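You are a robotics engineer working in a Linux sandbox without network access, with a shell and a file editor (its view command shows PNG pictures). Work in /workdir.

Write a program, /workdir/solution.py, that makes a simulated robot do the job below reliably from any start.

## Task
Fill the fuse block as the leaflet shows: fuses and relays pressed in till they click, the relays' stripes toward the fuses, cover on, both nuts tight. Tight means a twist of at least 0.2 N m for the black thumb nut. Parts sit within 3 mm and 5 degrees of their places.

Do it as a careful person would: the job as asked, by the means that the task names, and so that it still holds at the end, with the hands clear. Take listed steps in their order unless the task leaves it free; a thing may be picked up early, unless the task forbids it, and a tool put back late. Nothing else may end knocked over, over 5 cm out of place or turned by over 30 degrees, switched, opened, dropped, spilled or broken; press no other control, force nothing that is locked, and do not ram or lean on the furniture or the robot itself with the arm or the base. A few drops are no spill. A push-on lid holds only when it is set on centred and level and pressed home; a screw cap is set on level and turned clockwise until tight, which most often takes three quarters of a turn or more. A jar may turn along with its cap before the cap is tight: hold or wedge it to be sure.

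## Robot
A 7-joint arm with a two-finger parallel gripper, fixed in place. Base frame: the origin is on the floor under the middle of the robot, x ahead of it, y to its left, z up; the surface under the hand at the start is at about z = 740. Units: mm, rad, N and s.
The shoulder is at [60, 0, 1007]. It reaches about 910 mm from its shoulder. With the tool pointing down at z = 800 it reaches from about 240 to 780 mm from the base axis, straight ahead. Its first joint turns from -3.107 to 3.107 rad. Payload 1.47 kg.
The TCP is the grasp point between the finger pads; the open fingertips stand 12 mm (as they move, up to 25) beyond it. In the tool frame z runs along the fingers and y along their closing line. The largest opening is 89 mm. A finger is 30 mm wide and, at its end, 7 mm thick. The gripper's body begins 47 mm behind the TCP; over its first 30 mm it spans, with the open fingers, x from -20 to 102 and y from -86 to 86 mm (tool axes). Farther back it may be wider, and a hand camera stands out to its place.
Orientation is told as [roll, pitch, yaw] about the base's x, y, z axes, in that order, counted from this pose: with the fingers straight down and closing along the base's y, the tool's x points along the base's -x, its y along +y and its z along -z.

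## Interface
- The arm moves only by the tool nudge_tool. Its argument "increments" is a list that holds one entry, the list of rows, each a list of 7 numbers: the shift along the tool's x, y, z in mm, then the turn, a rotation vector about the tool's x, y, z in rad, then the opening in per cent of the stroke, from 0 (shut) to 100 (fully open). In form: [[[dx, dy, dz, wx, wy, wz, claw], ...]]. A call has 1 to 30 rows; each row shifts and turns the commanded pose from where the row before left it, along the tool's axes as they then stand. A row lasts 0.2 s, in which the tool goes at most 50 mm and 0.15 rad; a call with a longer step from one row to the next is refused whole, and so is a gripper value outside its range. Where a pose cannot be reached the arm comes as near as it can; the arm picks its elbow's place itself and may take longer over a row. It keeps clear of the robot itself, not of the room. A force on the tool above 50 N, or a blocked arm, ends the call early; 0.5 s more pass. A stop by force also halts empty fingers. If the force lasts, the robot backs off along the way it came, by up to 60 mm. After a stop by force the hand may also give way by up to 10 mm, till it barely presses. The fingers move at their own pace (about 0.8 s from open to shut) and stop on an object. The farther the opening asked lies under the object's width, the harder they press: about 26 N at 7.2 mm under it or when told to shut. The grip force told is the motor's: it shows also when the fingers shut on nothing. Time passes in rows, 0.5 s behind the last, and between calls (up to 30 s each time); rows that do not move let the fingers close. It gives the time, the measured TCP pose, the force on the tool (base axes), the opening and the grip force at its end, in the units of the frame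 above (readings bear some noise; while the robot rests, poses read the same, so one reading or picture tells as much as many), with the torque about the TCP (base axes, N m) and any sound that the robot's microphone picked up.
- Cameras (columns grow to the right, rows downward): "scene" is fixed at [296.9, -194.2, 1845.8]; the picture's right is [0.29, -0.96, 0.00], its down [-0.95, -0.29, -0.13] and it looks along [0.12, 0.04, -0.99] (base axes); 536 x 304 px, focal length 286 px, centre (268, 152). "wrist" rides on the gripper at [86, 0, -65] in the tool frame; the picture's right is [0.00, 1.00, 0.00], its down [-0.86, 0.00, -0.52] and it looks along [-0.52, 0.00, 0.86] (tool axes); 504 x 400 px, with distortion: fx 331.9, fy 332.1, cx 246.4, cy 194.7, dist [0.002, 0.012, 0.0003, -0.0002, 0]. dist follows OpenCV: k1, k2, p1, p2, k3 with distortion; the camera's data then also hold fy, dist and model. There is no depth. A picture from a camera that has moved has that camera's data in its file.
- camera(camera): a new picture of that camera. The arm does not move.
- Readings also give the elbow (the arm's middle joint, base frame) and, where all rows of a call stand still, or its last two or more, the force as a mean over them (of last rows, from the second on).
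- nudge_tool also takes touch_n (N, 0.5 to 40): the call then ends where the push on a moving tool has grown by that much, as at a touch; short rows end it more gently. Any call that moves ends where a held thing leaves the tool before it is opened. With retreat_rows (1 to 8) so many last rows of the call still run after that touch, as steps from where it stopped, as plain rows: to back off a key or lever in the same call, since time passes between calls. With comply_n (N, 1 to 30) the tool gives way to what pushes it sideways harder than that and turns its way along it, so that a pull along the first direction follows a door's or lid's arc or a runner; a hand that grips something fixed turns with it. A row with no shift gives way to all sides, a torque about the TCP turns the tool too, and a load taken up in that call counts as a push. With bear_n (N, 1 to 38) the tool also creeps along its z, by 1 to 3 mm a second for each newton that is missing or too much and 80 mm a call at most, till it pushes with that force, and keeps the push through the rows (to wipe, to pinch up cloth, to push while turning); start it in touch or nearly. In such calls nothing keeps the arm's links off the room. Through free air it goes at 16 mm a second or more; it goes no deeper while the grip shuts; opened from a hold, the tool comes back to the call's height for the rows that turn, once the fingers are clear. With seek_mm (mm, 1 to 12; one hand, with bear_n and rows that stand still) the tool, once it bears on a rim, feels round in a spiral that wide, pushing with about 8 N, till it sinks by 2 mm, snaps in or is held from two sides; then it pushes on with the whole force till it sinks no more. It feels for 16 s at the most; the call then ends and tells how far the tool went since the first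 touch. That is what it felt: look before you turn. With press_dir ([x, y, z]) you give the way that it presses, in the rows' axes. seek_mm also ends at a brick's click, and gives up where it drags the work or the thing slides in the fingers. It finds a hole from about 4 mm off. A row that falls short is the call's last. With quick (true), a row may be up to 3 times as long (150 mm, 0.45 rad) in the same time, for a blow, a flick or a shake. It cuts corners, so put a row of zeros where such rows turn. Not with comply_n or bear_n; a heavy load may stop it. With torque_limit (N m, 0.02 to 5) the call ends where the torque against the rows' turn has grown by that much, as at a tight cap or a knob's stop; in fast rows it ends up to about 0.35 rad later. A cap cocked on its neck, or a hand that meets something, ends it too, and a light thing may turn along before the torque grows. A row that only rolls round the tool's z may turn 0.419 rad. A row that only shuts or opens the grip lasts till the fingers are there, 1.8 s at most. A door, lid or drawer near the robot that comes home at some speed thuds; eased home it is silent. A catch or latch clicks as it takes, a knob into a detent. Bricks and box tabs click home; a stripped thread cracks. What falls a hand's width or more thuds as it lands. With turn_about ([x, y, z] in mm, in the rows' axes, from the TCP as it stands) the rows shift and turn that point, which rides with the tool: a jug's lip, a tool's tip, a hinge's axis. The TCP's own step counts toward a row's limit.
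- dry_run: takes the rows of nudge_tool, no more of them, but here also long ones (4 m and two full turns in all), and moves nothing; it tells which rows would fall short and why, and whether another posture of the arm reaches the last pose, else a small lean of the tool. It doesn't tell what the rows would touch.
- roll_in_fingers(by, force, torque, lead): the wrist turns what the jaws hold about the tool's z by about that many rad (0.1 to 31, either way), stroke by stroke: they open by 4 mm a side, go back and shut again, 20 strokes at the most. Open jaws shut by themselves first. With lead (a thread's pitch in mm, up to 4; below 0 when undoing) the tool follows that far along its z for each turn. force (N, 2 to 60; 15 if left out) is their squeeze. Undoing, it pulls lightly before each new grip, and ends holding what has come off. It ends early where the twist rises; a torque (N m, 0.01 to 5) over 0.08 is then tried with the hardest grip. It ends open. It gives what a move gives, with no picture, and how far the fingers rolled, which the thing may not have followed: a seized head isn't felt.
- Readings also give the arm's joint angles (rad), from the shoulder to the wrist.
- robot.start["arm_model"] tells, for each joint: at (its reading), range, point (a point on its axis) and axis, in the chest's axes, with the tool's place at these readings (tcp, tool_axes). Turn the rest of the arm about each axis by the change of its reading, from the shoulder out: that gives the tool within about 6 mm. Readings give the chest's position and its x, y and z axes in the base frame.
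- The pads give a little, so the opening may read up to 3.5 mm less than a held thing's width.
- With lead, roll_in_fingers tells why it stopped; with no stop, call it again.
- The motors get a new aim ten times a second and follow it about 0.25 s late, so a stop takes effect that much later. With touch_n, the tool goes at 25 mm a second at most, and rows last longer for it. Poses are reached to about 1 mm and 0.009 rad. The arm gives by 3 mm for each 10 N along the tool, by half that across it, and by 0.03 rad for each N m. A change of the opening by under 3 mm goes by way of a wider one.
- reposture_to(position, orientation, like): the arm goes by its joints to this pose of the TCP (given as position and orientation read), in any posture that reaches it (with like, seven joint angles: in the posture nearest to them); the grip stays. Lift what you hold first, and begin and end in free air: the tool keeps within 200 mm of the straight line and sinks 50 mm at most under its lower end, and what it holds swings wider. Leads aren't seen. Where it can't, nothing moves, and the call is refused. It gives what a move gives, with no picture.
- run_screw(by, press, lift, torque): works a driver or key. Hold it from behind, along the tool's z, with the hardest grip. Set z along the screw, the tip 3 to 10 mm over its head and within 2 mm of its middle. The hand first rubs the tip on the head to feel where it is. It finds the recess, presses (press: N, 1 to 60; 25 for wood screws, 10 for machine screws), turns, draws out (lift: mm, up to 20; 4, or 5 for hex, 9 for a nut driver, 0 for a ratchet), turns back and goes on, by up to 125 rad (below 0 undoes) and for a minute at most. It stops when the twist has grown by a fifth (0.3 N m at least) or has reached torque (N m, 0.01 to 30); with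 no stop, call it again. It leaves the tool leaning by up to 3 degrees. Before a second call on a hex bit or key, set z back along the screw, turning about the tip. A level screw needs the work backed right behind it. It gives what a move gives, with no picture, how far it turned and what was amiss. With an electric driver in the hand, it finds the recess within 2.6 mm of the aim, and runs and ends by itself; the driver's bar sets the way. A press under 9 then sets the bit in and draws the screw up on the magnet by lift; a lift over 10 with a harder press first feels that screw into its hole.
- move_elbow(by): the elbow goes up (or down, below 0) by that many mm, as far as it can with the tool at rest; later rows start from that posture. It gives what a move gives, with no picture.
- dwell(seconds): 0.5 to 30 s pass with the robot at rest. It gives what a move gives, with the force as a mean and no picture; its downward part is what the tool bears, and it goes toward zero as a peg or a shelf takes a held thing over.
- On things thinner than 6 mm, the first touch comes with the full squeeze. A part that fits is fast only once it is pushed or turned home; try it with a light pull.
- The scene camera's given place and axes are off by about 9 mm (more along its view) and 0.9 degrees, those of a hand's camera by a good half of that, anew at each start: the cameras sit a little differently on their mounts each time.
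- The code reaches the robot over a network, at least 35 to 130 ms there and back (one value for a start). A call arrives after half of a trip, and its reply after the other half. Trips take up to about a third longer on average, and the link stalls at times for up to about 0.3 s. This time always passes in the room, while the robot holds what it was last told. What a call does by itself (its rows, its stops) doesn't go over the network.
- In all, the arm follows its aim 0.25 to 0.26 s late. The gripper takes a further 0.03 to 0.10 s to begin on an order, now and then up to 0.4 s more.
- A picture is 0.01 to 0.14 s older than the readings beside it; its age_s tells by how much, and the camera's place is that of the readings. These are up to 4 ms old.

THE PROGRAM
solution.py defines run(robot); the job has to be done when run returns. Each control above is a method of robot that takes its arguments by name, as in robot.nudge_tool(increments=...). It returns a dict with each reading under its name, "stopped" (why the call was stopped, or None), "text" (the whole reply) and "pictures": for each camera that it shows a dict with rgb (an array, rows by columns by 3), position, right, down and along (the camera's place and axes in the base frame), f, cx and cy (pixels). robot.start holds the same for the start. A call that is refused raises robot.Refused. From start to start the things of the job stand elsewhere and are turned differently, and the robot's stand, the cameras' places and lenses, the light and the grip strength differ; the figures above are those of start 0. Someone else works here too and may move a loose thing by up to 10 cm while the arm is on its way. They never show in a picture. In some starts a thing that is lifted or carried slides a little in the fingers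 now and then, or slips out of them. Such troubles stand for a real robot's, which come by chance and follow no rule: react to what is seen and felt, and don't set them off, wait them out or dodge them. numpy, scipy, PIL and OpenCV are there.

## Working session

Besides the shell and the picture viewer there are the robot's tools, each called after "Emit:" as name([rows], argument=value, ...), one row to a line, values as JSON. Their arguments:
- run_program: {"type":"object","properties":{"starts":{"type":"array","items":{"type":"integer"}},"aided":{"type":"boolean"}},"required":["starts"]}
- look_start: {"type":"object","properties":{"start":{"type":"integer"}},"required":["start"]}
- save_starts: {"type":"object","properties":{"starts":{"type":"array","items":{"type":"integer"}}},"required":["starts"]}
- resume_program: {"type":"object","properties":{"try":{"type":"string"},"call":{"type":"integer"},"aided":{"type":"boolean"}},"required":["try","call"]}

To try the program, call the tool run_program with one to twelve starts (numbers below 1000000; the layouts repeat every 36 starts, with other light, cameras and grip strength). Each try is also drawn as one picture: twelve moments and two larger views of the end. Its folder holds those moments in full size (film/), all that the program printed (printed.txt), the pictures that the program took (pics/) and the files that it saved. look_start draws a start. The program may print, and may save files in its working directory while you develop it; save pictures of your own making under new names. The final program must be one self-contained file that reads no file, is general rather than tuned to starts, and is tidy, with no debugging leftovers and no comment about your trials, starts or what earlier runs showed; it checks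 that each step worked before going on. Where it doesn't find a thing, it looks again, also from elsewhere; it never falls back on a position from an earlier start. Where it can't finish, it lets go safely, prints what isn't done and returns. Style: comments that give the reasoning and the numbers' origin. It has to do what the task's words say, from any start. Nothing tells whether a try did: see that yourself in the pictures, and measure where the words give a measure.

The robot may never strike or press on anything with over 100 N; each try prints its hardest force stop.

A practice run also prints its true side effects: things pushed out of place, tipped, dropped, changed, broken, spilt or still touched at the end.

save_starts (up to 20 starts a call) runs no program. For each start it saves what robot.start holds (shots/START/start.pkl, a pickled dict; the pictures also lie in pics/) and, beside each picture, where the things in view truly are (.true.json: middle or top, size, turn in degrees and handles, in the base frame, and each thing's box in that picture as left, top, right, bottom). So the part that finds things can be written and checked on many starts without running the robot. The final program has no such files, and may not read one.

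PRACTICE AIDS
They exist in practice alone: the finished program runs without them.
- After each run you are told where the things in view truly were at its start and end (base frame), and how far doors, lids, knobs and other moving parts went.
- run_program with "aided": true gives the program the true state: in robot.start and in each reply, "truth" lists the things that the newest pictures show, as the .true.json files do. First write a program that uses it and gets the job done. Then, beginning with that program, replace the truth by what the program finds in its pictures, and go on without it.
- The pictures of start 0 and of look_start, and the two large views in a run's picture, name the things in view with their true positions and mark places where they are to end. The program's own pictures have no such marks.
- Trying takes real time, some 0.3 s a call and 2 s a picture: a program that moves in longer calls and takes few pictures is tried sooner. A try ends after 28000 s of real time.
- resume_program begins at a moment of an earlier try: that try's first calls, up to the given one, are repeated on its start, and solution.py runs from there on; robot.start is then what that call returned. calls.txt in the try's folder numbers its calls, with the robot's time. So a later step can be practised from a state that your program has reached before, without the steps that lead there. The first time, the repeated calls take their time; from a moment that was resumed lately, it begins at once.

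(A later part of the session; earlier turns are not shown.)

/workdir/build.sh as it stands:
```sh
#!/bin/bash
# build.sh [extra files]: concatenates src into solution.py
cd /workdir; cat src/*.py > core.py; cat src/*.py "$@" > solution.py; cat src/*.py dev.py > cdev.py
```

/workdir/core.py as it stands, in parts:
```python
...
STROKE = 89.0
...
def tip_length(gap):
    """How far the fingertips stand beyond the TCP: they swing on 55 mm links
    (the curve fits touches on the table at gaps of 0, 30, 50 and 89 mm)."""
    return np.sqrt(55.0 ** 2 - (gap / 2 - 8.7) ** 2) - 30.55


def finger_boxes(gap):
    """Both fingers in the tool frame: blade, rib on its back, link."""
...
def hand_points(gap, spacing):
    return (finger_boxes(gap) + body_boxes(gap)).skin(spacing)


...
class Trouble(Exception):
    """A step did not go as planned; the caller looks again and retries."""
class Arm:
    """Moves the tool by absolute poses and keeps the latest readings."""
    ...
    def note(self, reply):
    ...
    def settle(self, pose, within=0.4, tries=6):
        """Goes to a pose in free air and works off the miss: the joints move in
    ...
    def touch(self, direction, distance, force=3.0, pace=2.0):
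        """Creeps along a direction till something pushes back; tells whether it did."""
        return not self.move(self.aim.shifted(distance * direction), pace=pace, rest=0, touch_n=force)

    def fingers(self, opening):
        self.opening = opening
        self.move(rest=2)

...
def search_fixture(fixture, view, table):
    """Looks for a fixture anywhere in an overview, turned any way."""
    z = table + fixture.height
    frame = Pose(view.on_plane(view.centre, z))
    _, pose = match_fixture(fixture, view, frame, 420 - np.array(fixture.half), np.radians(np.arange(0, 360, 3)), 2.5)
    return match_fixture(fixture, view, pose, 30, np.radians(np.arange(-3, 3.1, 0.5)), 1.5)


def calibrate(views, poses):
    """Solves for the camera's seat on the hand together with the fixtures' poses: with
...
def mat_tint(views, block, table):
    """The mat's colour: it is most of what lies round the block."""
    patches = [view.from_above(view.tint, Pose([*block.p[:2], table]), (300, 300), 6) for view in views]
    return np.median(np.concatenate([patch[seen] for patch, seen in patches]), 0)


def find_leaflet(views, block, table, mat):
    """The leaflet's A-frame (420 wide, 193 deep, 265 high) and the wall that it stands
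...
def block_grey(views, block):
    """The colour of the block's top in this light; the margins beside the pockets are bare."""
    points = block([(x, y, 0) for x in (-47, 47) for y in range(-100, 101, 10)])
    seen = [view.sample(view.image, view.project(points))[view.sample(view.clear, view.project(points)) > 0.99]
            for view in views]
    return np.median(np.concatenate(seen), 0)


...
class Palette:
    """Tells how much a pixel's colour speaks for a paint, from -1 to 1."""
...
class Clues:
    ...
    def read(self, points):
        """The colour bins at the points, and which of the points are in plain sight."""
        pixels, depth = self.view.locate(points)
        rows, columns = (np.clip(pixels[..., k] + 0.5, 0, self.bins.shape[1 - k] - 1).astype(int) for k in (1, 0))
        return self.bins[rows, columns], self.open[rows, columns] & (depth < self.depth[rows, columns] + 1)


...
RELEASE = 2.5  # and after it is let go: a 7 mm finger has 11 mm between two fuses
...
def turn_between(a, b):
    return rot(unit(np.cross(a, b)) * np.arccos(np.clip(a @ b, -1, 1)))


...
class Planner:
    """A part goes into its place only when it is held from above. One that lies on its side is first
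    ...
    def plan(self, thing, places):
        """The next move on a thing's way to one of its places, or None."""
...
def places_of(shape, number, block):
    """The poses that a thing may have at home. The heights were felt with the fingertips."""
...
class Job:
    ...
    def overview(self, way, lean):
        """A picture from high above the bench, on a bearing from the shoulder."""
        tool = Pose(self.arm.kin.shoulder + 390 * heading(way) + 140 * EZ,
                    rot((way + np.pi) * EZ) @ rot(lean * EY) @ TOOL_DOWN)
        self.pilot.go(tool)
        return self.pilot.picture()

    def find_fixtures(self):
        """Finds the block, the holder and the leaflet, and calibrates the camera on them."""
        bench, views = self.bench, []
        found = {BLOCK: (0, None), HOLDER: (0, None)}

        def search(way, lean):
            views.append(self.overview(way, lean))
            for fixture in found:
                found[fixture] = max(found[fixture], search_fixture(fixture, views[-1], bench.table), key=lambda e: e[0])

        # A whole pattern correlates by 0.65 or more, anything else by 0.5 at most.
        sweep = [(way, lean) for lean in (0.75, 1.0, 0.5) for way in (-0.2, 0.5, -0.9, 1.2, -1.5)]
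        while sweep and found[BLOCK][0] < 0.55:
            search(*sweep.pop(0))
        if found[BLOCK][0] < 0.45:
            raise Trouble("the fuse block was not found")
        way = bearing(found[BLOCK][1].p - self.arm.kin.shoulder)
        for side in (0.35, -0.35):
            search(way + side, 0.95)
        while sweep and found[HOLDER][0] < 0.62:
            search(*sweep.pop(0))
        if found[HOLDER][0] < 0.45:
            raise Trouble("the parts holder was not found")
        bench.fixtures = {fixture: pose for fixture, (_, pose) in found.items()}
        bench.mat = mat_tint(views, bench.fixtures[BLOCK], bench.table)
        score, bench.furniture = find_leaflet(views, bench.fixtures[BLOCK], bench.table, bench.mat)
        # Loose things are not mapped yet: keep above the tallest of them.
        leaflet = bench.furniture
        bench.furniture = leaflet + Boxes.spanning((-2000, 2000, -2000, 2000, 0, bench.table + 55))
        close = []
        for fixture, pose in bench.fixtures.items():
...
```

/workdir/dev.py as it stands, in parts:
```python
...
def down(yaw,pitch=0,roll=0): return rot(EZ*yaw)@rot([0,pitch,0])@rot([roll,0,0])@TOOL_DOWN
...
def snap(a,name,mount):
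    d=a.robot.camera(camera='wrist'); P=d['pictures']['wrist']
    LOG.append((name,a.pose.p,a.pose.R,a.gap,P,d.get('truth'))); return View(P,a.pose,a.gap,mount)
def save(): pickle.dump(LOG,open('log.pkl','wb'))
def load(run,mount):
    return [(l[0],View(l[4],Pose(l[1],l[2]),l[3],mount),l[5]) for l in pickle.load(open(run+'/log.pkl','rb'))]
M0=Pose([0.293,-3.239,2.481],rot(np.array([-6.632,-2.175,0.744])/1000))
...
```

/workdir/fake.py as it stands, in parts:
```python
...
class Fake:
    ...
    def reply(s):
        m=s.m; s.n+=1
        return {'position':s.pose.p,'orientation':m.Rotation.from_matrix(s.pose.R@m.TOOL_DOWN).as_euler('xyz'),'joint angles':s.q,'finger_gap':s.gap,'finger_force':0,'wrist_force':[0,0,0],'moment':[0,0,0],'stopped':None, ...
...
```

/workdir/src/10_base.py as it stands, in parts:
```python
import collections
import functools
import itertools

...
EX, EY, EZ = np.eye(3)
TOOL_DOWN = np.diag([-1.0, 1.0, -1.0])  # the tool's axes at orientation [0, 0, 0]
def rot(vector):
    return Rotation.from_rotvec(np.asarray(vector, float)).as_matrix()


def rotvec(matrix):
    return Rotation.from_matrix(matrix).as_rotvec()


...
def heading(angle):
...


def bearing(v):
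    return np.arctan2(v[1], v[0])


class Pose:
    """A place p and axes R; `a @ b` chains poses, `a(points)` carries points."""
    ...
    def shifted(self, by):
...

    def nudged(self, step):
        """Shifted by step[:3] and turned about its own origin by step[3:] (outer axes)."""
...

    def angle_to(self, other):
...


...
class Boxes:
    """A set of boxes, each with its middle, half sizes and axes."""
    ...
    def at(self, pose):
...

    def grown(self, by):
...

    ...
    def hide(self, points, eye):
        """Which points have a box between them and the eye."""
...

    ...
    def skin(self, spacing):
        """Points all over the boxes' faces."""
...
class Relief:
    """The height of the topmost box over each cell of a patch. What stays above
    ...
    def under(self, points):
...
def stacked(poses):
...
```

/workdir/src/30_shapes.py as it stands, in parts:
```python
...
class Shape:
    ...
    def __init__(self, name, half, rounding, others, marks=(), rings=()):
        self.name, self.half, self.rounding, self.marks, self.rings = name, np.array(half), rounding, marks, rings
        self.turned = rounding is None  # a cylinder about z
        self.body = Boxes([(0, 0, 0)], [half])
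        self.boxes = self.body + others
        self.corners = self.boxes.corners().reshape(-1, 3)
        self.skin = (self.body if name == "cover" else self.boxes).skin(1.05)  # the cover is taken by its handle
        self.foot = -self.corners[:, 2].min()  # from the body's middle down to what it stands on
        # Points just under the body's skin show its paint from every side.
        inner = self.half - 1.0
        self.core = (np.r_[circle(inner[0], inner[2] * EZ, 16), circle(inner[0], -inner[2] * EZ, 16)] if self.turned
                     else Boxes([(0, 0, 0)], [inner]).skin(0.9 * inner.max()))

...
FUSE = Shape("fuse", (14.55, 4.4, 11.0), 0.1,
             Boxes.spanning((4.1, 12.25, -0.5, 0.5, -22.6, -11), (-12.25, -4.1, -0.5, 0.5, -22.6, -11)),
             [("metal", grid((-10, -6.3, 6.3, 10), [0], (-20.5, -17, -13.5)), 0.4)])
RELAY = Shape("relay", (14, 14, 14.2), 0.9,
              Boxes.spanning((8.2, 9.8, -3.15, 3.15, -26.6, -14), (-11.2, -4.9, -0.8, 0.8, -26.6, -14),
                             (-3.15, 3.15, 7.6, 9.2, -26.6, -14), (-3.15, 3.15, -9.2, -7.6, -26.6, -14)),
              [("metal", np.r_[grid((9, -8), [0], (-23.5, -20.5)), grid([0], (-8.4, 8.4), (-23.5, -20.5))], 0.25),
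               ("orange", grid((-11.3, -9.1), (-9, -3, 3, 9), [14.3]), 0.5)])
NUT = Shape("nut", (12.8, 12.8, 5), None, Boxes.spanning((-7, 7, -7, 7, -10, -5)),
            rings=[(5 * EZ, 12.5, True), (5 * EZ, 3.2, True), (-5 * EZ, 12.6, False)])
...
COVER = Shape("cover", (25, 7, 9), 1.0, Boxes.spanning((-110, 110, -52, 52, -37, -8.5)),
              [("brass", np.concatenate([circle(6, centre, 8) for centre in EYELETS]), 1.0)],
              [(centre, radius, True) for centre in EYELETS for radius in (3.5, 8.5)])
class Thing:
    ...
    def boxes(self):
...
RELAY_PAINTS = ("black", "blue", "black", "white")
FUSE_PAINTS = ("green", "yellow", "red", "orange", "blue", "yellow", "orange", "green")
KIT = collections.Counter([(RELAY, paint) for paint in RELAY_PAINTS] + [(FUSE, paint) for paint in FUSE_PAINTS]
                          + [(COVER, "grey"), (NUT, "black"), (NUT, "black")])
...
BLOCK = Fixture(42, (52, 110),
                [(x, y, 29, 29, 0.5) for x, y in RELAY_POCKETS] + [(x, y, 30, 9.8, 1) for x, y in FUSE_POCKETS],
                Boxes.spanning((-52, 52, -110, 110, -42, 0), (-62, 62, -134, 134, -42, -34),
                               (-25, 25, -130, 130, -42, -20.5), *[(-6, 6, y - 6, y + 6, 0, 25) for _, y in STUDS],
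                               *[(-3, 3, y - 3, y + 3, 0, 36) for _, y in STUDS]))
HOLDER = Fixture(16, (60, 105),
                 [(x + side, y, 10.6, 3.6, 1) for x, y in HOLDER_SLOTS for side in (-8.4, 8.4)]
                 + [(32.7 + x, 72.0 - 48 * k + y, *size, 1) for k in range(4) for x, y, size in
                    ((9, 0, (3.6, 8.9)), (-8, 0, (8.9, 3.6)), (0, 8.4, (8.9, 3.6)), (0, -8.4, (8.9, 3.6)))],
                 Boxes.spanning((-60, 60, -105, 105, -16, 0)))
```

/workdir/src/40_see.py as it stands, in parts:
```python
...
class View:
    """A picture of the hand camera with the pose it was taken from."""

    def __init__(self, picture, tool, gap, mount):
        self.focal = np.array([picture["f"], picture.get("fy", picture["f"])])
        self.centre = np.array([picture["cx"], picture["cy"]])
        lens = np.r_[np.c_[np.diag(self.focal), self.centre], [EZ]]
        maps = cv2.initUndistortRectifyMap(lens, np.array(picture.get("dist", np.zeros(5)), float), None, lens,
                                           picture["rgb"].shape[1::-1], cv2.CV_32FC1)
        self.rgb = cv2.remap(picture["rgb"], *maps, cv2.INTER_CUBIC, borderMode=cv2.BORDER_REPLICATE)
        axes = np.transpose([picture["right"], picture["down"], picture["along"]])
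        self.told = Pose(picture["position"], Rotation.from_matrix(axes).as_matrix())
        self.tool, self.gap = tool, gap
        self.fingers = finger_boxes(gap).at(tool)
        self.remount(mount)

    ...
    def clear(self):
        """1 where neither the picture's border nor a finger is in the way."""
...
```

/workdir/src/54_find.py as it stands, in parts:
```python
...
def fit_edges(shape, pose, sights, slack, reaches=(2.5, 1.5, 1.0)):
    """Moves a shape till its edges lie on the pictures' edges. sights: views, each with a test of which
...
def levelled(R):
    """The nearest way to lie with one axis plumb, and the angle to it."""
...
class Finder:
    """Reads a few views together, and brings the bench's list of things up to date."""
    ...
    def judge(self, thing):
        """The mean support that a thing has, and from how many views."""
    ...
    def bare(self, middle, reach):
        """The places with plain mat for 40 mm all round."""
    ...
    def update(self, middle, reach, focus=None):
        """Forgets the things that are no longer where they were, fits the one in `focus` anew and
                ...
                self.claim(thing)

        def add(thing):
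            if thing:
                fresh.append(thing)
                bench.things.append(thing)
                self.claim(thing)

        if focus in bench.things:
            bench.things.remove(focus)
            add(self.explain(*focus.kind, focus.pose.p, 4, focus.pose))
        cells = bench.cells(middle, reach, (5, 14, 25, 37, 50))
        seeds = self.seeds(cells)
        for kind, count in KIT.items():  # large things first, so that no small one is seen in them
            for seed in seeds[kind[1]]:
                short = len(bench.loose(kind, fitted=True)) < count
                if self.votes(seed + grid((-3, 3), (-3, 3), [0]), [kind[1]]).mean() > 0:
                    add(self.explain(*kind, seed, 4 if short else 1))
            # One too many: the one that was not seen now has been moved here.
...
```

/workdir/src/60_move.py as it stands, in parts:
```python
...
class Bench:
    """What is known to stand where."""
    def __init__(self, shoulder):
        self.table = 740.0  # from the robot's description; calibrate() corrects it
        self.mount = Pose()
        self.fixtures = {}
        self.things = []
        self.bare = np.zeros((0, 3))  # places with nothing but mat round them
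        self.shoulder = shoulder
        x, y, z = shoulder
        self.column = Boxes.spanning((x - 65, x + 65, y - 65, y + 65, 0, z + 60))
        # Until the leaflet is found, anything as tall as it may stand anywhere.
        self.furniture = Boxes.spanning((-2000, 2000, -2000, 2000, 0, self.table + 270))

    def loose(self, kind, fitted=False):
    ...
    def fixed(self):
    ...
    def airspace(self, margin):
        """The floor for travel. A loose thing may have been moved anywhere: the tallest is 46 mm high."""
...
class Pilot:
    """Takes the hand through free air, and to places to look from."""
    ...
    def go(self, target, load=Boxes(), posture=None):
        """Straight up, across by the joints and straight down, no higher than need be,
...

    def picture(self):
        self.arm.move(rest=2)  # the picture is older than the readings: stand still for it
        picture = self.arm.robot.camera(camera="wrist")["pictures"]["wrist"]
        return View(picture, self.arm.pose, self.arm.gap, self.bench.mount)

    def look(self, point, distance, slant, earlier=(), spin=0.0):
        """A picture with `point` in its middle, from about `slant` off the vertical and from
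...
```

```bash
cd /workdir && cat > src/75_work.py <<'E'
# ---------------------------------------------------------------- handling the things

# Felt with the arm, in mm above home: where a thing that is off its place is stopped, and where one
# that has found it rests before it is pressed or screwed down. Then how wide to feel round for it.
SEATS = {RELAY: (10.3, 3.0, 4), FUSE: (10.2, 2.6, 3), COVER: (9.0, 0.0, 4), NUT: (7.5, 5.5, 2.5)}
PRESSES = {RELAY: (30, 40), FUSE: (20, 32)}  # N; a relay clicks at about 20, a fuse at about 11
TWIST = 0.35  # N m: well over the 0.2 that counts as tight


class Handler:
    """Carries out a move. Every approach ends at a light touch, and every step is checked."""

    def __init__(self, pilot, planner):
        self.pilot, self.planner, self.arm, self.bench = pilot, planner, pilot.arm, pilot.bench
        self.move = None  # the move under way, while its thing is in the fingers
        self.held = self.first_sight = self.first_grade = self.first_gap = None

    def perform(self, move):
        thing = move.thing
        self.pick(move)
        self.carry(move.goal, move.end_posture)
        if move.purpose == "place":
            self.feed(move.goal)
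            if thing.shape is NUT:
                self.screw(move.goal)
            self.release(move.goal)
            if thing.shape in PRESSES:
                self.press(thing)
            thing.fitted = True
        else:
            self.set_down(move.goal)
        self.withdraw()

    def lower(self, pose, short):
        """From a hover down to `short` mm above a pose."""
        if not self.arm.move(pose.shifted(short * EZ), pace=5, rest=0, touch_n=5):
            self.planner.failed.append(pose)
            raise Trouble("something is in the hand's way")

    def above(self, pose):
        return self.arm.pose.p[2] - pose.p[2]

    def pick(self, move):
        arm, grips, thing = self.arm, move.grips, move.thing
        arm.fingers(grips.opening)
        self.pilot.hover(move.tool, posture=move.posture)
        backing, shown = Finder([self.pilot.picture()], self.bench).judge(thing)
        if shown > 0.5 and backing < 0.15:
            raise Trouble(f"the {thing} is no longer where it was")
        self.lower(move.tool, 4)
        arm.settle(move.tool.shifted(4 * EZ), within=0.7, tries=3)
        # A grip on a thin thing needs all the depth there is: feel for the ground, then ease off it.
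        shallow = grips.area(*stacked([move.tool]))[0] < 150
        if arm.touch(-EZ, 4 + 3 * shallow):
            if self.above(move.tool) > 2.5:
                self.planner.failed.append(move.tool)
                raise Trouble(f"the fingers do not get down beside the {thing}")
            arm.move(arm.pose.shifted((0.7 + max(tip_length(grips.width) - tip_length(arm.gap), 0)) * EZ), rest=0)
        arm.fingers(0)
        if arm.gap < 6 or grips.firm and abs(arm.gap - grips.width) > 2.5:
            self.planner.failed.append(move.tool)
            arm.fingers(grips.opening)
            raise Trouble(f"the fingers missed the {thing}")
        # The pads square the thing up and centre it between them; along them it stays as it was.
        middle, across = arm.pose.inv()(grips.middle), grips.across @ arm.pose.R
        squared = Pose(middle * (1, 0, 1), turn_between(across, EY * np.sign(across[1]))) @ Pose(-middle)
        self.move, self.held, self.first_gap = move, squared @ arm.pose.inv() @ grips.pose, arm.gap
        self.bench.things.remove(thing)
        if grips.firm:
            self.first_sight, self.first_grade = self.sight([self.held])

    def sight(self, guesses):
        """How the hand camera sees the thing sit in the fingers. It can only slide along the pads."""
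        view, shape = self.pilot.picture(in_hand=True), self.move.thing.shape
        sights = [(view, lambda points: ~view.fingers.grown(-0.5).hide(points, view.eye))]
        fits = [fit_edges(shape, guess, sights, np.array([2, 0, 2, 0, 2, 0])) for guess in guesses]
        return max(fits, key=lambda fit: fit[1] - 0.01 * np.linalg.norm(fit[0].p - guesses[0].p))

    def check_hold(self):
        """One view misjudges depth, but by the same amount each time: only the change is taken from it."""
        if self.arm.gap < 6 or self.move.grips.firm and abs(self.arm.gap - self.first_gap) > 2:
            raise Trouble(f"the {self.move.thing} slipped in the fingers")
        if self.move.grips.firm:
            steps = [np.zeros(6)] + [np.array([x, 0, z, 0, turn, 0]) for x, z, turn in
                                     np.r_[np.diag([4, 4, 0.2]), -np.diag([4, 4, 0.2])]]
            now, grade = self.sight([self.first_sight.nudged(step) for step in steps])
            if grade < 0.6 * self.first_grade:
                raise Trouble(f"the {self.move.thing} has slid far in the fingers")
            if np.linalg.norm(now.p - self.first_sight.p) > 1 or now.angle_to(self.first_sight) > 0.04:
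                self.held, self.first_sight = now @ self.first_sight.inv() @ self.held, now

    def carry(self, goal, posture):
        self.pilot.hover(goal @ self.held.inv(), self.move.thing.shape.boxes.at(self.held), posture)
        self.check_hold()

    def set_down(self, goal):
        """Onto whatever is under the goal. A fuse's blades feel for the holder's slots, 3.6 mm wide, by hops."""
        arm, shape = self.arm, self.move.thing.shape
        sunk = -HOLDER.boxes.at(self.bench.fixtures[HOLDER]).distance(goal(shape.corners)).min()
        if shape is FUSE and sunk > 4:
            self.lower(goal @ self.held.inv(), sunk + 4)
            for hop in (0, 1.6, -1.6, 3.2, -3.2):
                end = goal.shifted(hop * goal.R[:, 1]) @ self.held.inv()
                arm.settle(end.shifted((sunk + 3) * EZ), within=0.5)
                arm.touch(-EZ, sunk + 3, force=2.5, pace=1.5)
                if self.above(end) < sunk - 5:
                    return self.release(goal)
                arm.move(arm.pose.shifted(3 * EZ), rest=0)
            self.planner.failed.append(end)
            raise Trouble("the fuse does not go into the holder")
        end = goal @ self.held.inv()
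        self.lower(end, 8)
        if arm.touch(-EZ, 13, force=2.5):
            arm.move(arm.pose.shifted(0.5 * EZ), rest=0)
        self.release(goal)

    def feed(self, home):
        """Lowers the thing into its pocket or onto its stud; if it is stopped short, feels round for it."""
        arm, thing = self.arm, self.move.thing
        stopped, rests, width = SEATS[thing.shape]
        arm.sounds = ""
        self.lower(home @ self.held.inv(), stopped + 6)
        for attempt in range(3):
            end = home @ self.held.inv()
            arm.settle(end.shifted((stopped + 3) * EZ))
            arm.touch(-EZ, stopped + 5 - rests, force=5)
            if thing.shape is NUT or self.above(end) > rests + 1.5:
                arm.move(rest=3, bear_n=10, seek_mm=width, press_dir=(-arm.pose.R[2]).tolist())
            if self.above(end) < rests + 2:
                return
            arm.move(arm.pose.shifted((stopped + 6 - self.above(end)) * EZ), pace=10, rest=0)
            self.check_hold()
        self.planner.failed.append(self.move.tool)
        raise Trouble(f"the {thing} does not go into its place")

    def press(self, thing):
        """Presses a part home with the shut fingertips, which cannot slide on it as the pads would."""
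        arm, rests = self.arm, SEATS[thing.shape][1]
        home = Pose(thing.pose(thing.shape.half * EZ) + tip_length(0) * EZ, levelled(arm.pose.R)[0])
        arm.move(arm.pose.shifted((rests + 10 - self.above(home)) * EZ), pace=20, rest=0)
        arm.fingers(0)
        arm.settle(home.shifted((rests + 5) * EZ), within=1, tries=2)
        if not arm.touch(-EZ, rests + 9) or self.above(home) > rests + 2:
            raise Trouble(f"the {thing} does not sit in its pocket")
        for force in PRESSES[thing.shape]:
            arm.touch(-EZ, 30, force=force - 3, pace=1.5)
            depth = self.above(home)
            arm.move(home.shifted(rests * EZ), pace=10, rest=0)
            if "snap" in arm.sounds and depth < 1.5:
                return
        raise Trouble(f"the {thing} does not click")

    def screw(self, home):
        """Runs a nut down its thread, about six turns of 1 mm, till the twist has risen."""
        arm, start = self.arm, self.arm.pose
        for turned in range(1, 6):
            arm.note(arm.robot.roll_in_fingers(by=12.0, lead=1.0, torque=TWIST, force=20))
            arm.aim, arm.opening = arm.pose, arm.gap
            if "twist" in str(arm.reply["stopped"]):
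                return
            # The hand drifts while it rolls: back over the stud, as low as the thread has taken the nut.
            sunk = min(turned * 12 / (2 * np.pi), SEATS[NUT][1])
            arm.settle(Pose([*home.p[:2], start.p[2] - sunk], start.R), within=0.7, tries=3)
        raise Trouble("the nut does not get tight")

    def release(self, pose):
        thing, self.move = self.move.thing, None
        self.arm.fingers(self.arm.gap + 2 * RELEASE)
        thing.pose = pose
        self.bench.things.append(thing)

    def withdraw(self):
        """Straight up from whatever the hand is at; open fingers hide least from the camera."""
        self.pilot.rise()
        self.arm.fingers(STROKE)

    def recover(self):
        """Leaves the hand empty and clear. What it still holds goes back to where it came from."""
        arm = self.arm
        if self.move and arm.opening == 0 and arm.gap > 6:
            origin = self.move.grips.pose
            try:
                self.pilot.hover(origin @ self.held.inv(), self.move.thing.shape.boxes.at(self.held), self.move.posture)
                self.set_down(origin)
            except Trouble:
                if arm.gap > 6:
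                    arm.touch(-EZ, 150, pace=4)
        if self.move:  # it is somewhere under the hand
            pose, bench = arm.pose @ self.held, self.bench
            ground = Relief(bench.fixed(), bench.table, pose.p, 10, 5).under(pose.p)
            self.release(Pose([*pose.p[:2], ground + 8], pose.R))
        self.withdraw()


E
cat > src/80_job.py <<'E'
# ---------------------------------------------------------------- the job

# The leaflet's order: name, shape, paint and which of the places for that shape.
STEPS = ([(f"relay K{k + 1}", RELAY, paint, k) for k, paint in enumerate(RELAY_PAINTS)]
         + [(f"fuse F{k + 1}", FUSE, paint, k) for k, paint in enumerate(FUSE_PAINTS)]
         + [("the cover", COVER, "grey", 0), ("the first nut", NUT, "black", 0), ("the second nut", NUT, "black", 1)])


class Job:
    def __init__(self, robot):
        self.arm = Arm(robot)
        self.bench = Bench(self.arm.kin.shoulder)
        self.pilot = Pilot(self.arm, self.bench)
        self.planner = Planner(self.pilot, self.bench)
        self.handler = Handler(self.pilot, self.planner)
        self.done = {}  # the thing fitted in each step
        self.surveys = 0

    def overview(self, way, lean):
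        """A picture from high above the bench, on a bearing from the shoulder."""
        tool = Pose(self.arm.kin.shoulder + 390 * heading(way) + 140 * EZ,
                    rot((way + np.pi) * EZ) @ rot(lean * EY) @ TOOL_DOWN)
        self.pilot.go(tool)
        return self.pilot.picture()

    def find_fixtures(self):
        """Finds the block, the holder and the leaflet, and calibrates the camera on them.
        Returns the close views that it took."""
        bench, views = self.bench, []
        found = {BLOCK: (0, None), HOLDER: (0, None)}

        def search(way, lean):
            views.append(self.overview(way, lean))
            for fixture in found:
                found[fixture] = max(found[fixture], search_fixture(fixture, views[-1], bench.table), key=lambda e: e[0])

        # A whole pattern correlates by 0.65 or more, anything else by 0.5 at most.
        sweep = [(way, lean) for lean in (0.75, 1.0, 0.5) for way in (-0.2, 0.5, -0.9, 1.2, -1.5)]
        while sweep and found[BLOCK][0] < 0.55:
            search(*sweep.pop(0))
        if found[BLOCK][0] < 0.45:
            raise Trouble("the fuse block was not found")
        way = bearing(found[BLOCK][1].p - self.arm.kin.shoulder)
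        for side in (0.35, -0.35):
            search(way + side, 0.95)
        while sweep and found[HOLDER][0] < 0.62:
            search(*sweep.pop(0))
        if found[HOLDER][0] < 0.45:
            raise Trouble("the parts holder was not found")
        bench.fixtures = {fixture: pose for fixture, (_, pose) in found.items()}
        block = bench.fixtures[BLOCK]
        bench.furniture = find_leaflet(views, block, bench.table, mat_tint(views, block, bench.table))[1]
        close = []
        for pose in bench.fixtures.values():
            own = []
            for distance, slant in ((260, 0.55), (230, 0.55), (260, 0.8), (230, 0.55), (260, 0.3)):
                own.append(self.pilot.look(pose.p + EZ, distance, slant, own, spin=2.5))
            close += own
        bench.mount, bench.fixtures, bench.table, miss = calibrate(close, bench.fixtures)
        if miss > 0.5:
            raise Trouble("the pictures of the block do not agree")
        bench.palette = Palette(block_grey(close, bench.fixtures[BLOCK]))
        return close

    def survey(self, views=()):
        """Maps the mat round the block from two rows of views; each new survey looks from other places."""
        bench, views, slant = self.bench, list(views), (0.0, 0.55, 0.3)[self.surveys % 3]
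        block, self.surveys = bench.fixtures[BLOCK], self.surveys + 1
        for x, ys in ((-170, (-440, -220, 0, 220, 400)), (90, (400, 220, 0, -220, -440))):
            for y in ys:
                with contextlib.suppress(Trouble):  # a corner of the mat may be out of reach
                    views.append(self.pilot.look(block((x, y, 5 - BLOCK.height)), 340, slant, views[-1:] if slant else ()))
        finder, area = Finder(views, bench), (block((-60, -50, 0)), (290, 580))
        finder.update(*area)
        bench.bare = finder.bare(*area)

    def search(self, point):
        """Looks round a place, as far as a thing may have been moved or have bounced."""
        views = []
        for slant in (0.0, 0.55, 0.55, 0.3):
            views.append(self.pilot.look(point, 300, slant, views))
        Finder(views, self.bench).update(point, (150, 150))

    def measure(self, thing):
        """The thing as two or more close views show it now, or None."""
        views, point = [], thing.pose.p
        for slant in (0.55, 0.55, 0.3, 0.8):
            views.append(self.pilot.look(point, 270 if thing.shape is COVER else 190, slant, views))
            if len(views) > 1:
                finder = Finder(views, self.bench)
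                backing, shown = finder.judge(thing)
                fresh = [new for new in finder.update(point, (60, 60), thing) if new.kind == thing.kind]
                if fresh:
                    return min(fresh, key=lambda new: np.linalg.norm(new.pose.p - point))
                if shown > 1.5 and backing < 0:
                    return None

    def find(self, kind, near):
        """A loose thing of a kind, freshly measured: the one nearest to a place."""
        for attempt in range(5):
            known = sorted(self.bench.loose(kind), key=lambda thing: np.linalg.norm(thing.pose.p - near))
            if known and (thing := self.measure(known[0])):
                return thing
            if known and attempt < 2:
                self.search(known[0].pose.p)
            else:
                self.survey()

    def fit(self, step):
        """Takes a thing through as many moves as it needs; after any trouble it looks again."""
        name, shape, paint, number = step
        block, troubles = self.bench.fixtures[BLOCK], 0
        near = block.p
        for _ in range(24):
            try:
                thing = self.find((shape, paint), near)
                if thing is None:
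                    break
                move = self.planner.plan(thing, places_of(shape, number, block))
                if move is None:
                    raise Trouble(f"no way to take the {thing}")
                try:
                    self.handler.perform(move)
                finally:
                    near = thing.pose.p
                if thing.fitted:
                    self.done[step] = thing
                    return
            except Trouble as trouble:
                print(f"{name}: {trouble}")
                self.handler.recover()
                troubles += 1
                if troubles > 9:
                    break
        raise Trouble(f"{name} could not be fitted")

    def work(self):
        self.survey(self.find_fixtures())
        for step in STEPS:
            self.fit(step)


def run(robot):
    job = Job(robot)
    try:
        job.work()
    except Trouble as trouble:
        print(f"Stopped: {trouble}.")
    with contextlib.suppress(Trouble):
        job.handler.recover()
        job.overview(bearing(job.arm.pose.p - job.arm.kin.shoulder), 0.3)
    left = [step[0] for step in STEPS if step not in job.done]
    print("Not done: " + ", ".join(left) if left else "All parts clicked, the cover is on and both nuts are tight.")
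E
python - <<'E'
p='/workdir/src/10_base.py'; s=open(p).read()
s=s.replace("import collections\n","import collections\nimport contextlib\n")
open(p,'w').write(s)
p='/workdir/src/54_find.py'; s=open(p).read()
s=s.replace('''        if focus in bench.things:
            bench.things.remove(focus)
            add(''','''        if focus:
            bench.things = [thing for thing in bench.things if thing is not focus]
            add(''')
open(p,'w').write(s)
p='/workdir/src/60_move.py'; s=open(p).read()
s=s.replace('''    def picture(self):
        self.arm.move(rest=2)  # the picture is older than the readings: stand still for it
        picture = self.arm.robot.camera(camera="wrist")["pictures"]["wrist"]
        return View(picture, self.arm.pose, self.arm.gap, self.bench.mount)
''','''    def headroom(self, pose, gaps, load=Boxes()):
        """How far above a pose the hand is over all that may stand there."""
        points = np.concatenate([hand_points(round(gap), 14) for gap in gaps] + [load.skin(10)])
        return self.bench.airspace(self.MARGIN).rise(points, *stacked([pose]))[0] + 2

    def hover(self, pose, load=Boxes(), posture=None):
        self.go(pose.shifted(max(self.headroom(pose, [self.arm.gap], load), 20) * EZ), load, posture)

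    def rise(self):
        arm = self.arm
        arm.move(arm.pose.shifted(min(self.headroom(arm.pose, [arm.gap, STROKE]), 120) * EZ), pace=25, rest=0)

    def picture(self, in_hand=False):
        """in_hand: for use in the tool frame."""
        self.arm.move(rest=2)  # the picture is older than the readings: stand still for it
        picture = self.arm.robot.camera(camera="wrist")["pictures"]["wrist"]
        frame = self.arm.pose.inv() if in_hand else Pose()
        return View(picture, frame, self.arm.pose, self.arm.gap, self.bench.mount)
''')
s=s.replace('''        self.fixtures = {}
        self.things = []
''','''        self.fixtures, self.things, self.palette = {}, [], None
''')
open(p,'w').write(s)
p='/workdir/src/40_see.py'; s=open(p).read()
s=s.replace('''    """A picture of the hand camera with the pose it was taken from."""

    def __init__(self, picture, tool, gap, mount):''','''    """A picture of the hand camera with the pose it was taken from; `frame` carries the base frame to the one in use."""

    def __init__(self, picture, frame, tool, gap, mount):''')
s=s.replace('''        self.told = Pose(picture["position"], Rotation.from_matrix(axes).as_matrix())
        self.tool, self.gap = tool, gap
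        self.fingers = finger_boxes(gap).at(tool)
''','''        self.told = frame @ Pose(picture["position"], Rotation.from_matrix(axes).as_matrix())
        self.fingers = finger_boxes(gap).at(frame @ tool)
''')
open(p,'w').write(s)
p='/workdir/dev.py'; s=open(p).read()
s=s.replace("View(P,a.pose,a.gap,mount)","View(P,Pose(),a.pose,a.gap,mount)").replace("View(l[4],Pose(l[1],l[2]),l[3],mount)","View(l[4],Pose(),Pose(l[1],l[2]),l[3],mount)")
open(p,'w').write(s)
E
cat > trace.py <<'E'

# ---- tracing (development only)
import pickle, time, traceback
np.set_printoptions(suppress=True,precision=1,linewidth=200)
ONLY=None
_run=run
def tilt(T): return int(round(np.degrees(np.arccos(np.clip(-T.R[2,2],-1,1)))*(1 if T.R[2,0]>-.01 else -1)))
def run(robot):
    out=open('trace.txt','w'); t0=time.time(); PICS=[]; EV=[]; S={'job':None,'tag':'','truth':None}
    def log(*a): print('%4.0f'%(time.time()-t0),*a,file=out,flush=True)
    def state(b): return dict(table=b.table,mount=(b.mount.p,b.mount.R),fix=[(p.p,p.R) for p in b.fixtures.values()],fur=(b.furniture.c,b.furniture.h,b.furniture.R),
        things=[(t.shape.name,t.paint,t.pose.p,t.pose.R,t.fitted) for t in b.things],gain=b.palette.gain if b.palette else None,n=len(PICS))
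    def wrap(cls,name,before=None,after=None):
        f=getattr(cls,name)
        def g(self,*a,**k):
            if before: before(self,*a,**k)
            r=f(self,*a,**k)
            if after: after(self,r,*a,**k)
            return r
        setattr(cls,name,g)
    cam=robot.camera
    def camera(**k):
        d=cam(**k); a=S['job'].arm; P=dict(d['pictures']['wrist']); S['truth']=d.get('truth')
        P['rgb']=cv2.imencode('.jpg',P['rgb'],[cv2.IMWRITE_JPEG_QUALITY,97,cv2.IMWRITE_JPEG_SAMPLING_FACTOR,cv2.IMWRITE_JPEG_SAMPLING_FACTOR_444])[1]
        PICS.append((S['tag'],a.pose.p,a.pose.R,a.gap,P,d.get('truth'))); return d
    robot.camera=camera
    wrap(Job,'__init__',after=lambda s,r,*a: S.update(job=s))
    def tag(t): return lambda s,*a,**k: S.update(tag=t)
    def inv(s):
        have=collections.Counter(t.kind for t in s.bench.things); return {f'{k[1]} {k[0].name}':have[k]-n for k,n in KIT.items() if have[k]!=n} or ''
    wrap(Job,'survey',tag('survey'),lambda s,r,*a: (log('survey',inv(s)),EV.append(('survey',state(s.bench),s.bench.bare))))
    wrap(Job,'search',tag('search'),lambda s,r,p: log('search',p,inv(s)))
    def fit0(s,step):
        log('==',step[0],'t=%.0f'%s.arm.reply['t'])
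    wrap(Job,'fit',fit0)
    def meas0(s,th): S.update(tag='measure',n=len(PICS)); EV.append(('measure',state(s.bench),(th.shape.name,th.paint,th.pose.p,th.pose.R)))
    wrap(Job,'measure',meas0,lambda s,r,th: log(' measure #%d+%d'%(S['n'],len(PICS)-S['n']),th,*((r.pose.p,'d',r.pose.p-th.pose.p,'zax %.2f g%.2f'%(r.pose.R[2,2],r.grade)) if r else ('LOST',th.pose.p)),inv(s)))
    def plan1(s,mv,th,*a):
        EV.append(('plan',state(s.bench),(th.shape.name,th.paint,th.pose.p,th.pose.R)))
        if not mv: return log(' plan NONE')
        if not hasattr(mv,'grips'): return log(' plan other')
        g=mv.grips; log(' plan %s w%.0f%s%s %d>%d A%d c%.1f'%(mv.purpose,g.width,'' if g.firm else ' rough',' tight' if g.opening<g.width+5 else '',tilt(mv.tool),tilt(mv.end),g.area(*stacked([mv.tool]))[0],mv.cost),mv.goal.p)
    wrap(Planner,'plan',after=plan1)
    def judged(s,r,th):
        if len(s.clues)==1: S['hover']='hover %.2f/%.2f'%r
    wrap(Finder,'judge',after=judged)
    wrap(Handler,'pick',tag('pick'),lambda s,r,mv: log('  pick #%d'%(len(PICS)-1),S.get('hover'),'e',s.arm.pose.p-mv.tool.p,'gap',s.arm.gap,*(('sight',s.first_sight.p-s.held.p,'%.1fdeg g%.2f'%(np.degrees(s.first_sight.angle_to(s.held)),s.first_grade)) if mv.grips.firm else ())))
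    def sight1(s,r,guesses):
        EV.append(('sight',len(PICS)-1,s.move.thing.shape.name,s.move.thing.paint,(s.held.p,s.held.R),(r[0].p,r[0].R),r[1],len(guesses)))
        if len(guesses)>1: log('  hold #%d'%(len(PICS)-1),r[0].p-s.first_sight.p,'%.1fdeg g%.2f'%(np.degrees(rotvec(r[0].R@s.first_sight.R.T)[1]),r[1]),'gap',s.arm.gap)
    wrap(Handler,'sight',after=sight1)
    def ref(h,pose): S['ref']=pose
    wrap(Handler,'feed',lambda s,home: S.update(ref=lambda: home@s.held.inv(),tag='feed'))
    wrap(Handler,'set_down',lambda s,goal: S.update(ref=lambda: goal@s.held.inv(),tag='down'))
    wrap(Handler,'press',lambda s,th: S.update(ref=lambda: Pose(th.pose(th.shape.half*EZ)+tip_length(0)*EZ)))
    wrap(Handler,'pick',lambda s,mv: S.update(ref=lambda: mv.tool))
    def moved(s,r,*a,**k):
        st=str(s.reply['stopped'] or '')
        if 'bear_n' in k or k.get('touch_n') and (not r or k['pace']<4):
            log('   ','seek' if 'bear_n' in k else 'touch%.0f'%k['touch_n'],s.pose.p-S['ref']().p,'F',s.force,'' if not r else 'free',s.reply.get('heard') or '',st[17:75] if 'bear_n' in k or 'touch' not in st else '')
        elif not r: log('    CUT',st[:150] or s.reply['text'][-200:])
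        elif s.reply.get('heard'): log('    heard',s.reply['heard'])
    wrap(Arm,'move',after=moved)
    def noted(s,r,reply):
        if 'fingers rolled' in reply: log('    roll',reply['fingers rolled'],reply['stopped'],s.pose.p-S['ref']().p,reply.get('heard') or '')
        elif S.get('swing') and (reply['stopped'] or reply.get('heard')): log('    SWING',reply['stopped'],reply.get('heard'))
    wrap(Arm,'note',after=noted)
    wrap(Arm,'swing',lambda s,q: S.update(swing=1),lambda s,r,q: S.update(swing=0))
    def tr0(s,*a): S.update(swing=0); log('  TROUBLE',*a)
    Trouble.__init__=tr0
    wrap(Handler,'recover',lambda s: log('  recover gap',s.arm.gap,s.arm.pose.p))
    if ONLY: STEPS[:]=[STEPS[k] for k in ONLY]
    try: _run(robot)
    except Exception: log(traceback.format_exc()); raise
    finally:
        log('end t=%.0f pics %d'%(S['job'].arm.reply['t'],len(PICS))); EV.append(('end',state(S['job'].bench)))
        pickle.dump((PICS,EV),open('trace.pkl','wb'))
E
./build.sh trace.py; python -c "import solution"; df -h . | tail -1; du -sh runs
```

```text
/dev/vda        252G  2.0G   80G   3% /
511M	runs
```

Emit:
run_program(starts=[0], aided=true)

```text
start 0: the program ran to its end; ended at 1386 s after 1070 calls; force stops 0; side effects: none; picture: runs/019_start0/film.png
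truly, at the start (base frame, mm): clear cover middle [622.0, 191.0, 763.0], turned -58.0 degrees; black relay middle [367.0, -161.0, 760.0], turned -112.0 degrees; blue relay middle [440.0, -515.0, 754.0], turned -49.0 degrees; black relay middle [421.0, -327.0, 754.0], turned -92.0 degrees; white relay middle [374.0, -296.0, 760.0], turned 109.0 degrees; green blade fuse middle [673.0, -154.0, 744.0], turned 65.0 degrees; yellow blade fuse middle [350.0, -357.0, 744.0], turned 171.0 degrees; red blade fuse middle [717.0, -352.0, 744.0], turned -82.0 degrees; orange blade fuse middle [735.0, -297.0, 744.0], turned 24.0 degrees; blue blade fuse middle [471.0, -268.0, 744.0], turned 32.0 degrees; yellow blade fuse middle [673.0, -454.0, 744.0], turned 86.0 degrees; orange blade fuse middle [496.0, -172.0, 749.0], turned 0.0 degrees; green blade fuse middle [661.0, -228.0, 744.0], turned 147.0 degrees; black thumb nut middle [402.0, -81.0, 747.0], turned -126.0 degrees; black thumb nut middle [397.0, 77.0, 747.0], turned -104.0 degrees; leaflet middle [851.0, -21.0, 873.0], turned -87.0 degrees
truly, at the end (base frame, mm): clear cover middle [622.0, 191.0, 763.0], turned -58.0 degrees; black relay middle [597.0, -57.0, 782.0], turned -90.0 degrees; blue relay middle [597.0, -99.0, 782.0], turned -90.0 degrees; black relay middle [597.0, -141.0, 782.0], turned -90.0 degrees; white relay middle [597.0, -183.0, 782.0], turned -90.0 degrees; green blade fuse middle [519.0, -355.0, 762.0], turned 91.0 degrees; yellow blade fuse middle [350.0, -357.0, 744.0], turned 171.0 degrees; red blade fuse middle [717.0, -352.0, 744.0], turned -82.0 degrees; orange blade fuse middle [735.0, -297.0, 744.0], turned 24.0 degrees; blue blade fuse middle [471.0, -268.0, 744.0], turned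 32.0 degrees; yellow blade fuse middle [673.0, -454.0, 744.0], turned 86.0 degrees; orange blade fuse middle [496.0, -172.0, 749.0], turned 0.0 degrees; green blade fuse middle [521.0, -378.0, 762.0], turned 88.0 degrees; black thumb nut middle [402.0, -81.0, 747.0], turned -126.0 degrees; black thumb nut middle [397.0, 77.0, 747.0], turned -104.0 degrees
relay K3: the black relay does not sit in its pocket
relay K4: the white relay does not sit in its pocket
relay K4: the white relay does not sit in its pocket
relay K4: the white relay does not sit in its pocket
fuse F1: something is in the hand's way
fuse F1: something is in the hand's way
fuse F1: something is in the hand's way
fuse F1: something is in the hand's way
fuse F1: something is in the hand's way
fuse F1: the fuse does not go into the holder
Stopped: fuse F1 could not be fitted.
Not done: fuse F1, fuse F2, fuse F3, fuse F4, fuse F5, fuse F6, fuse F7, fuse F8, the cover, the first nut, the second nut
```

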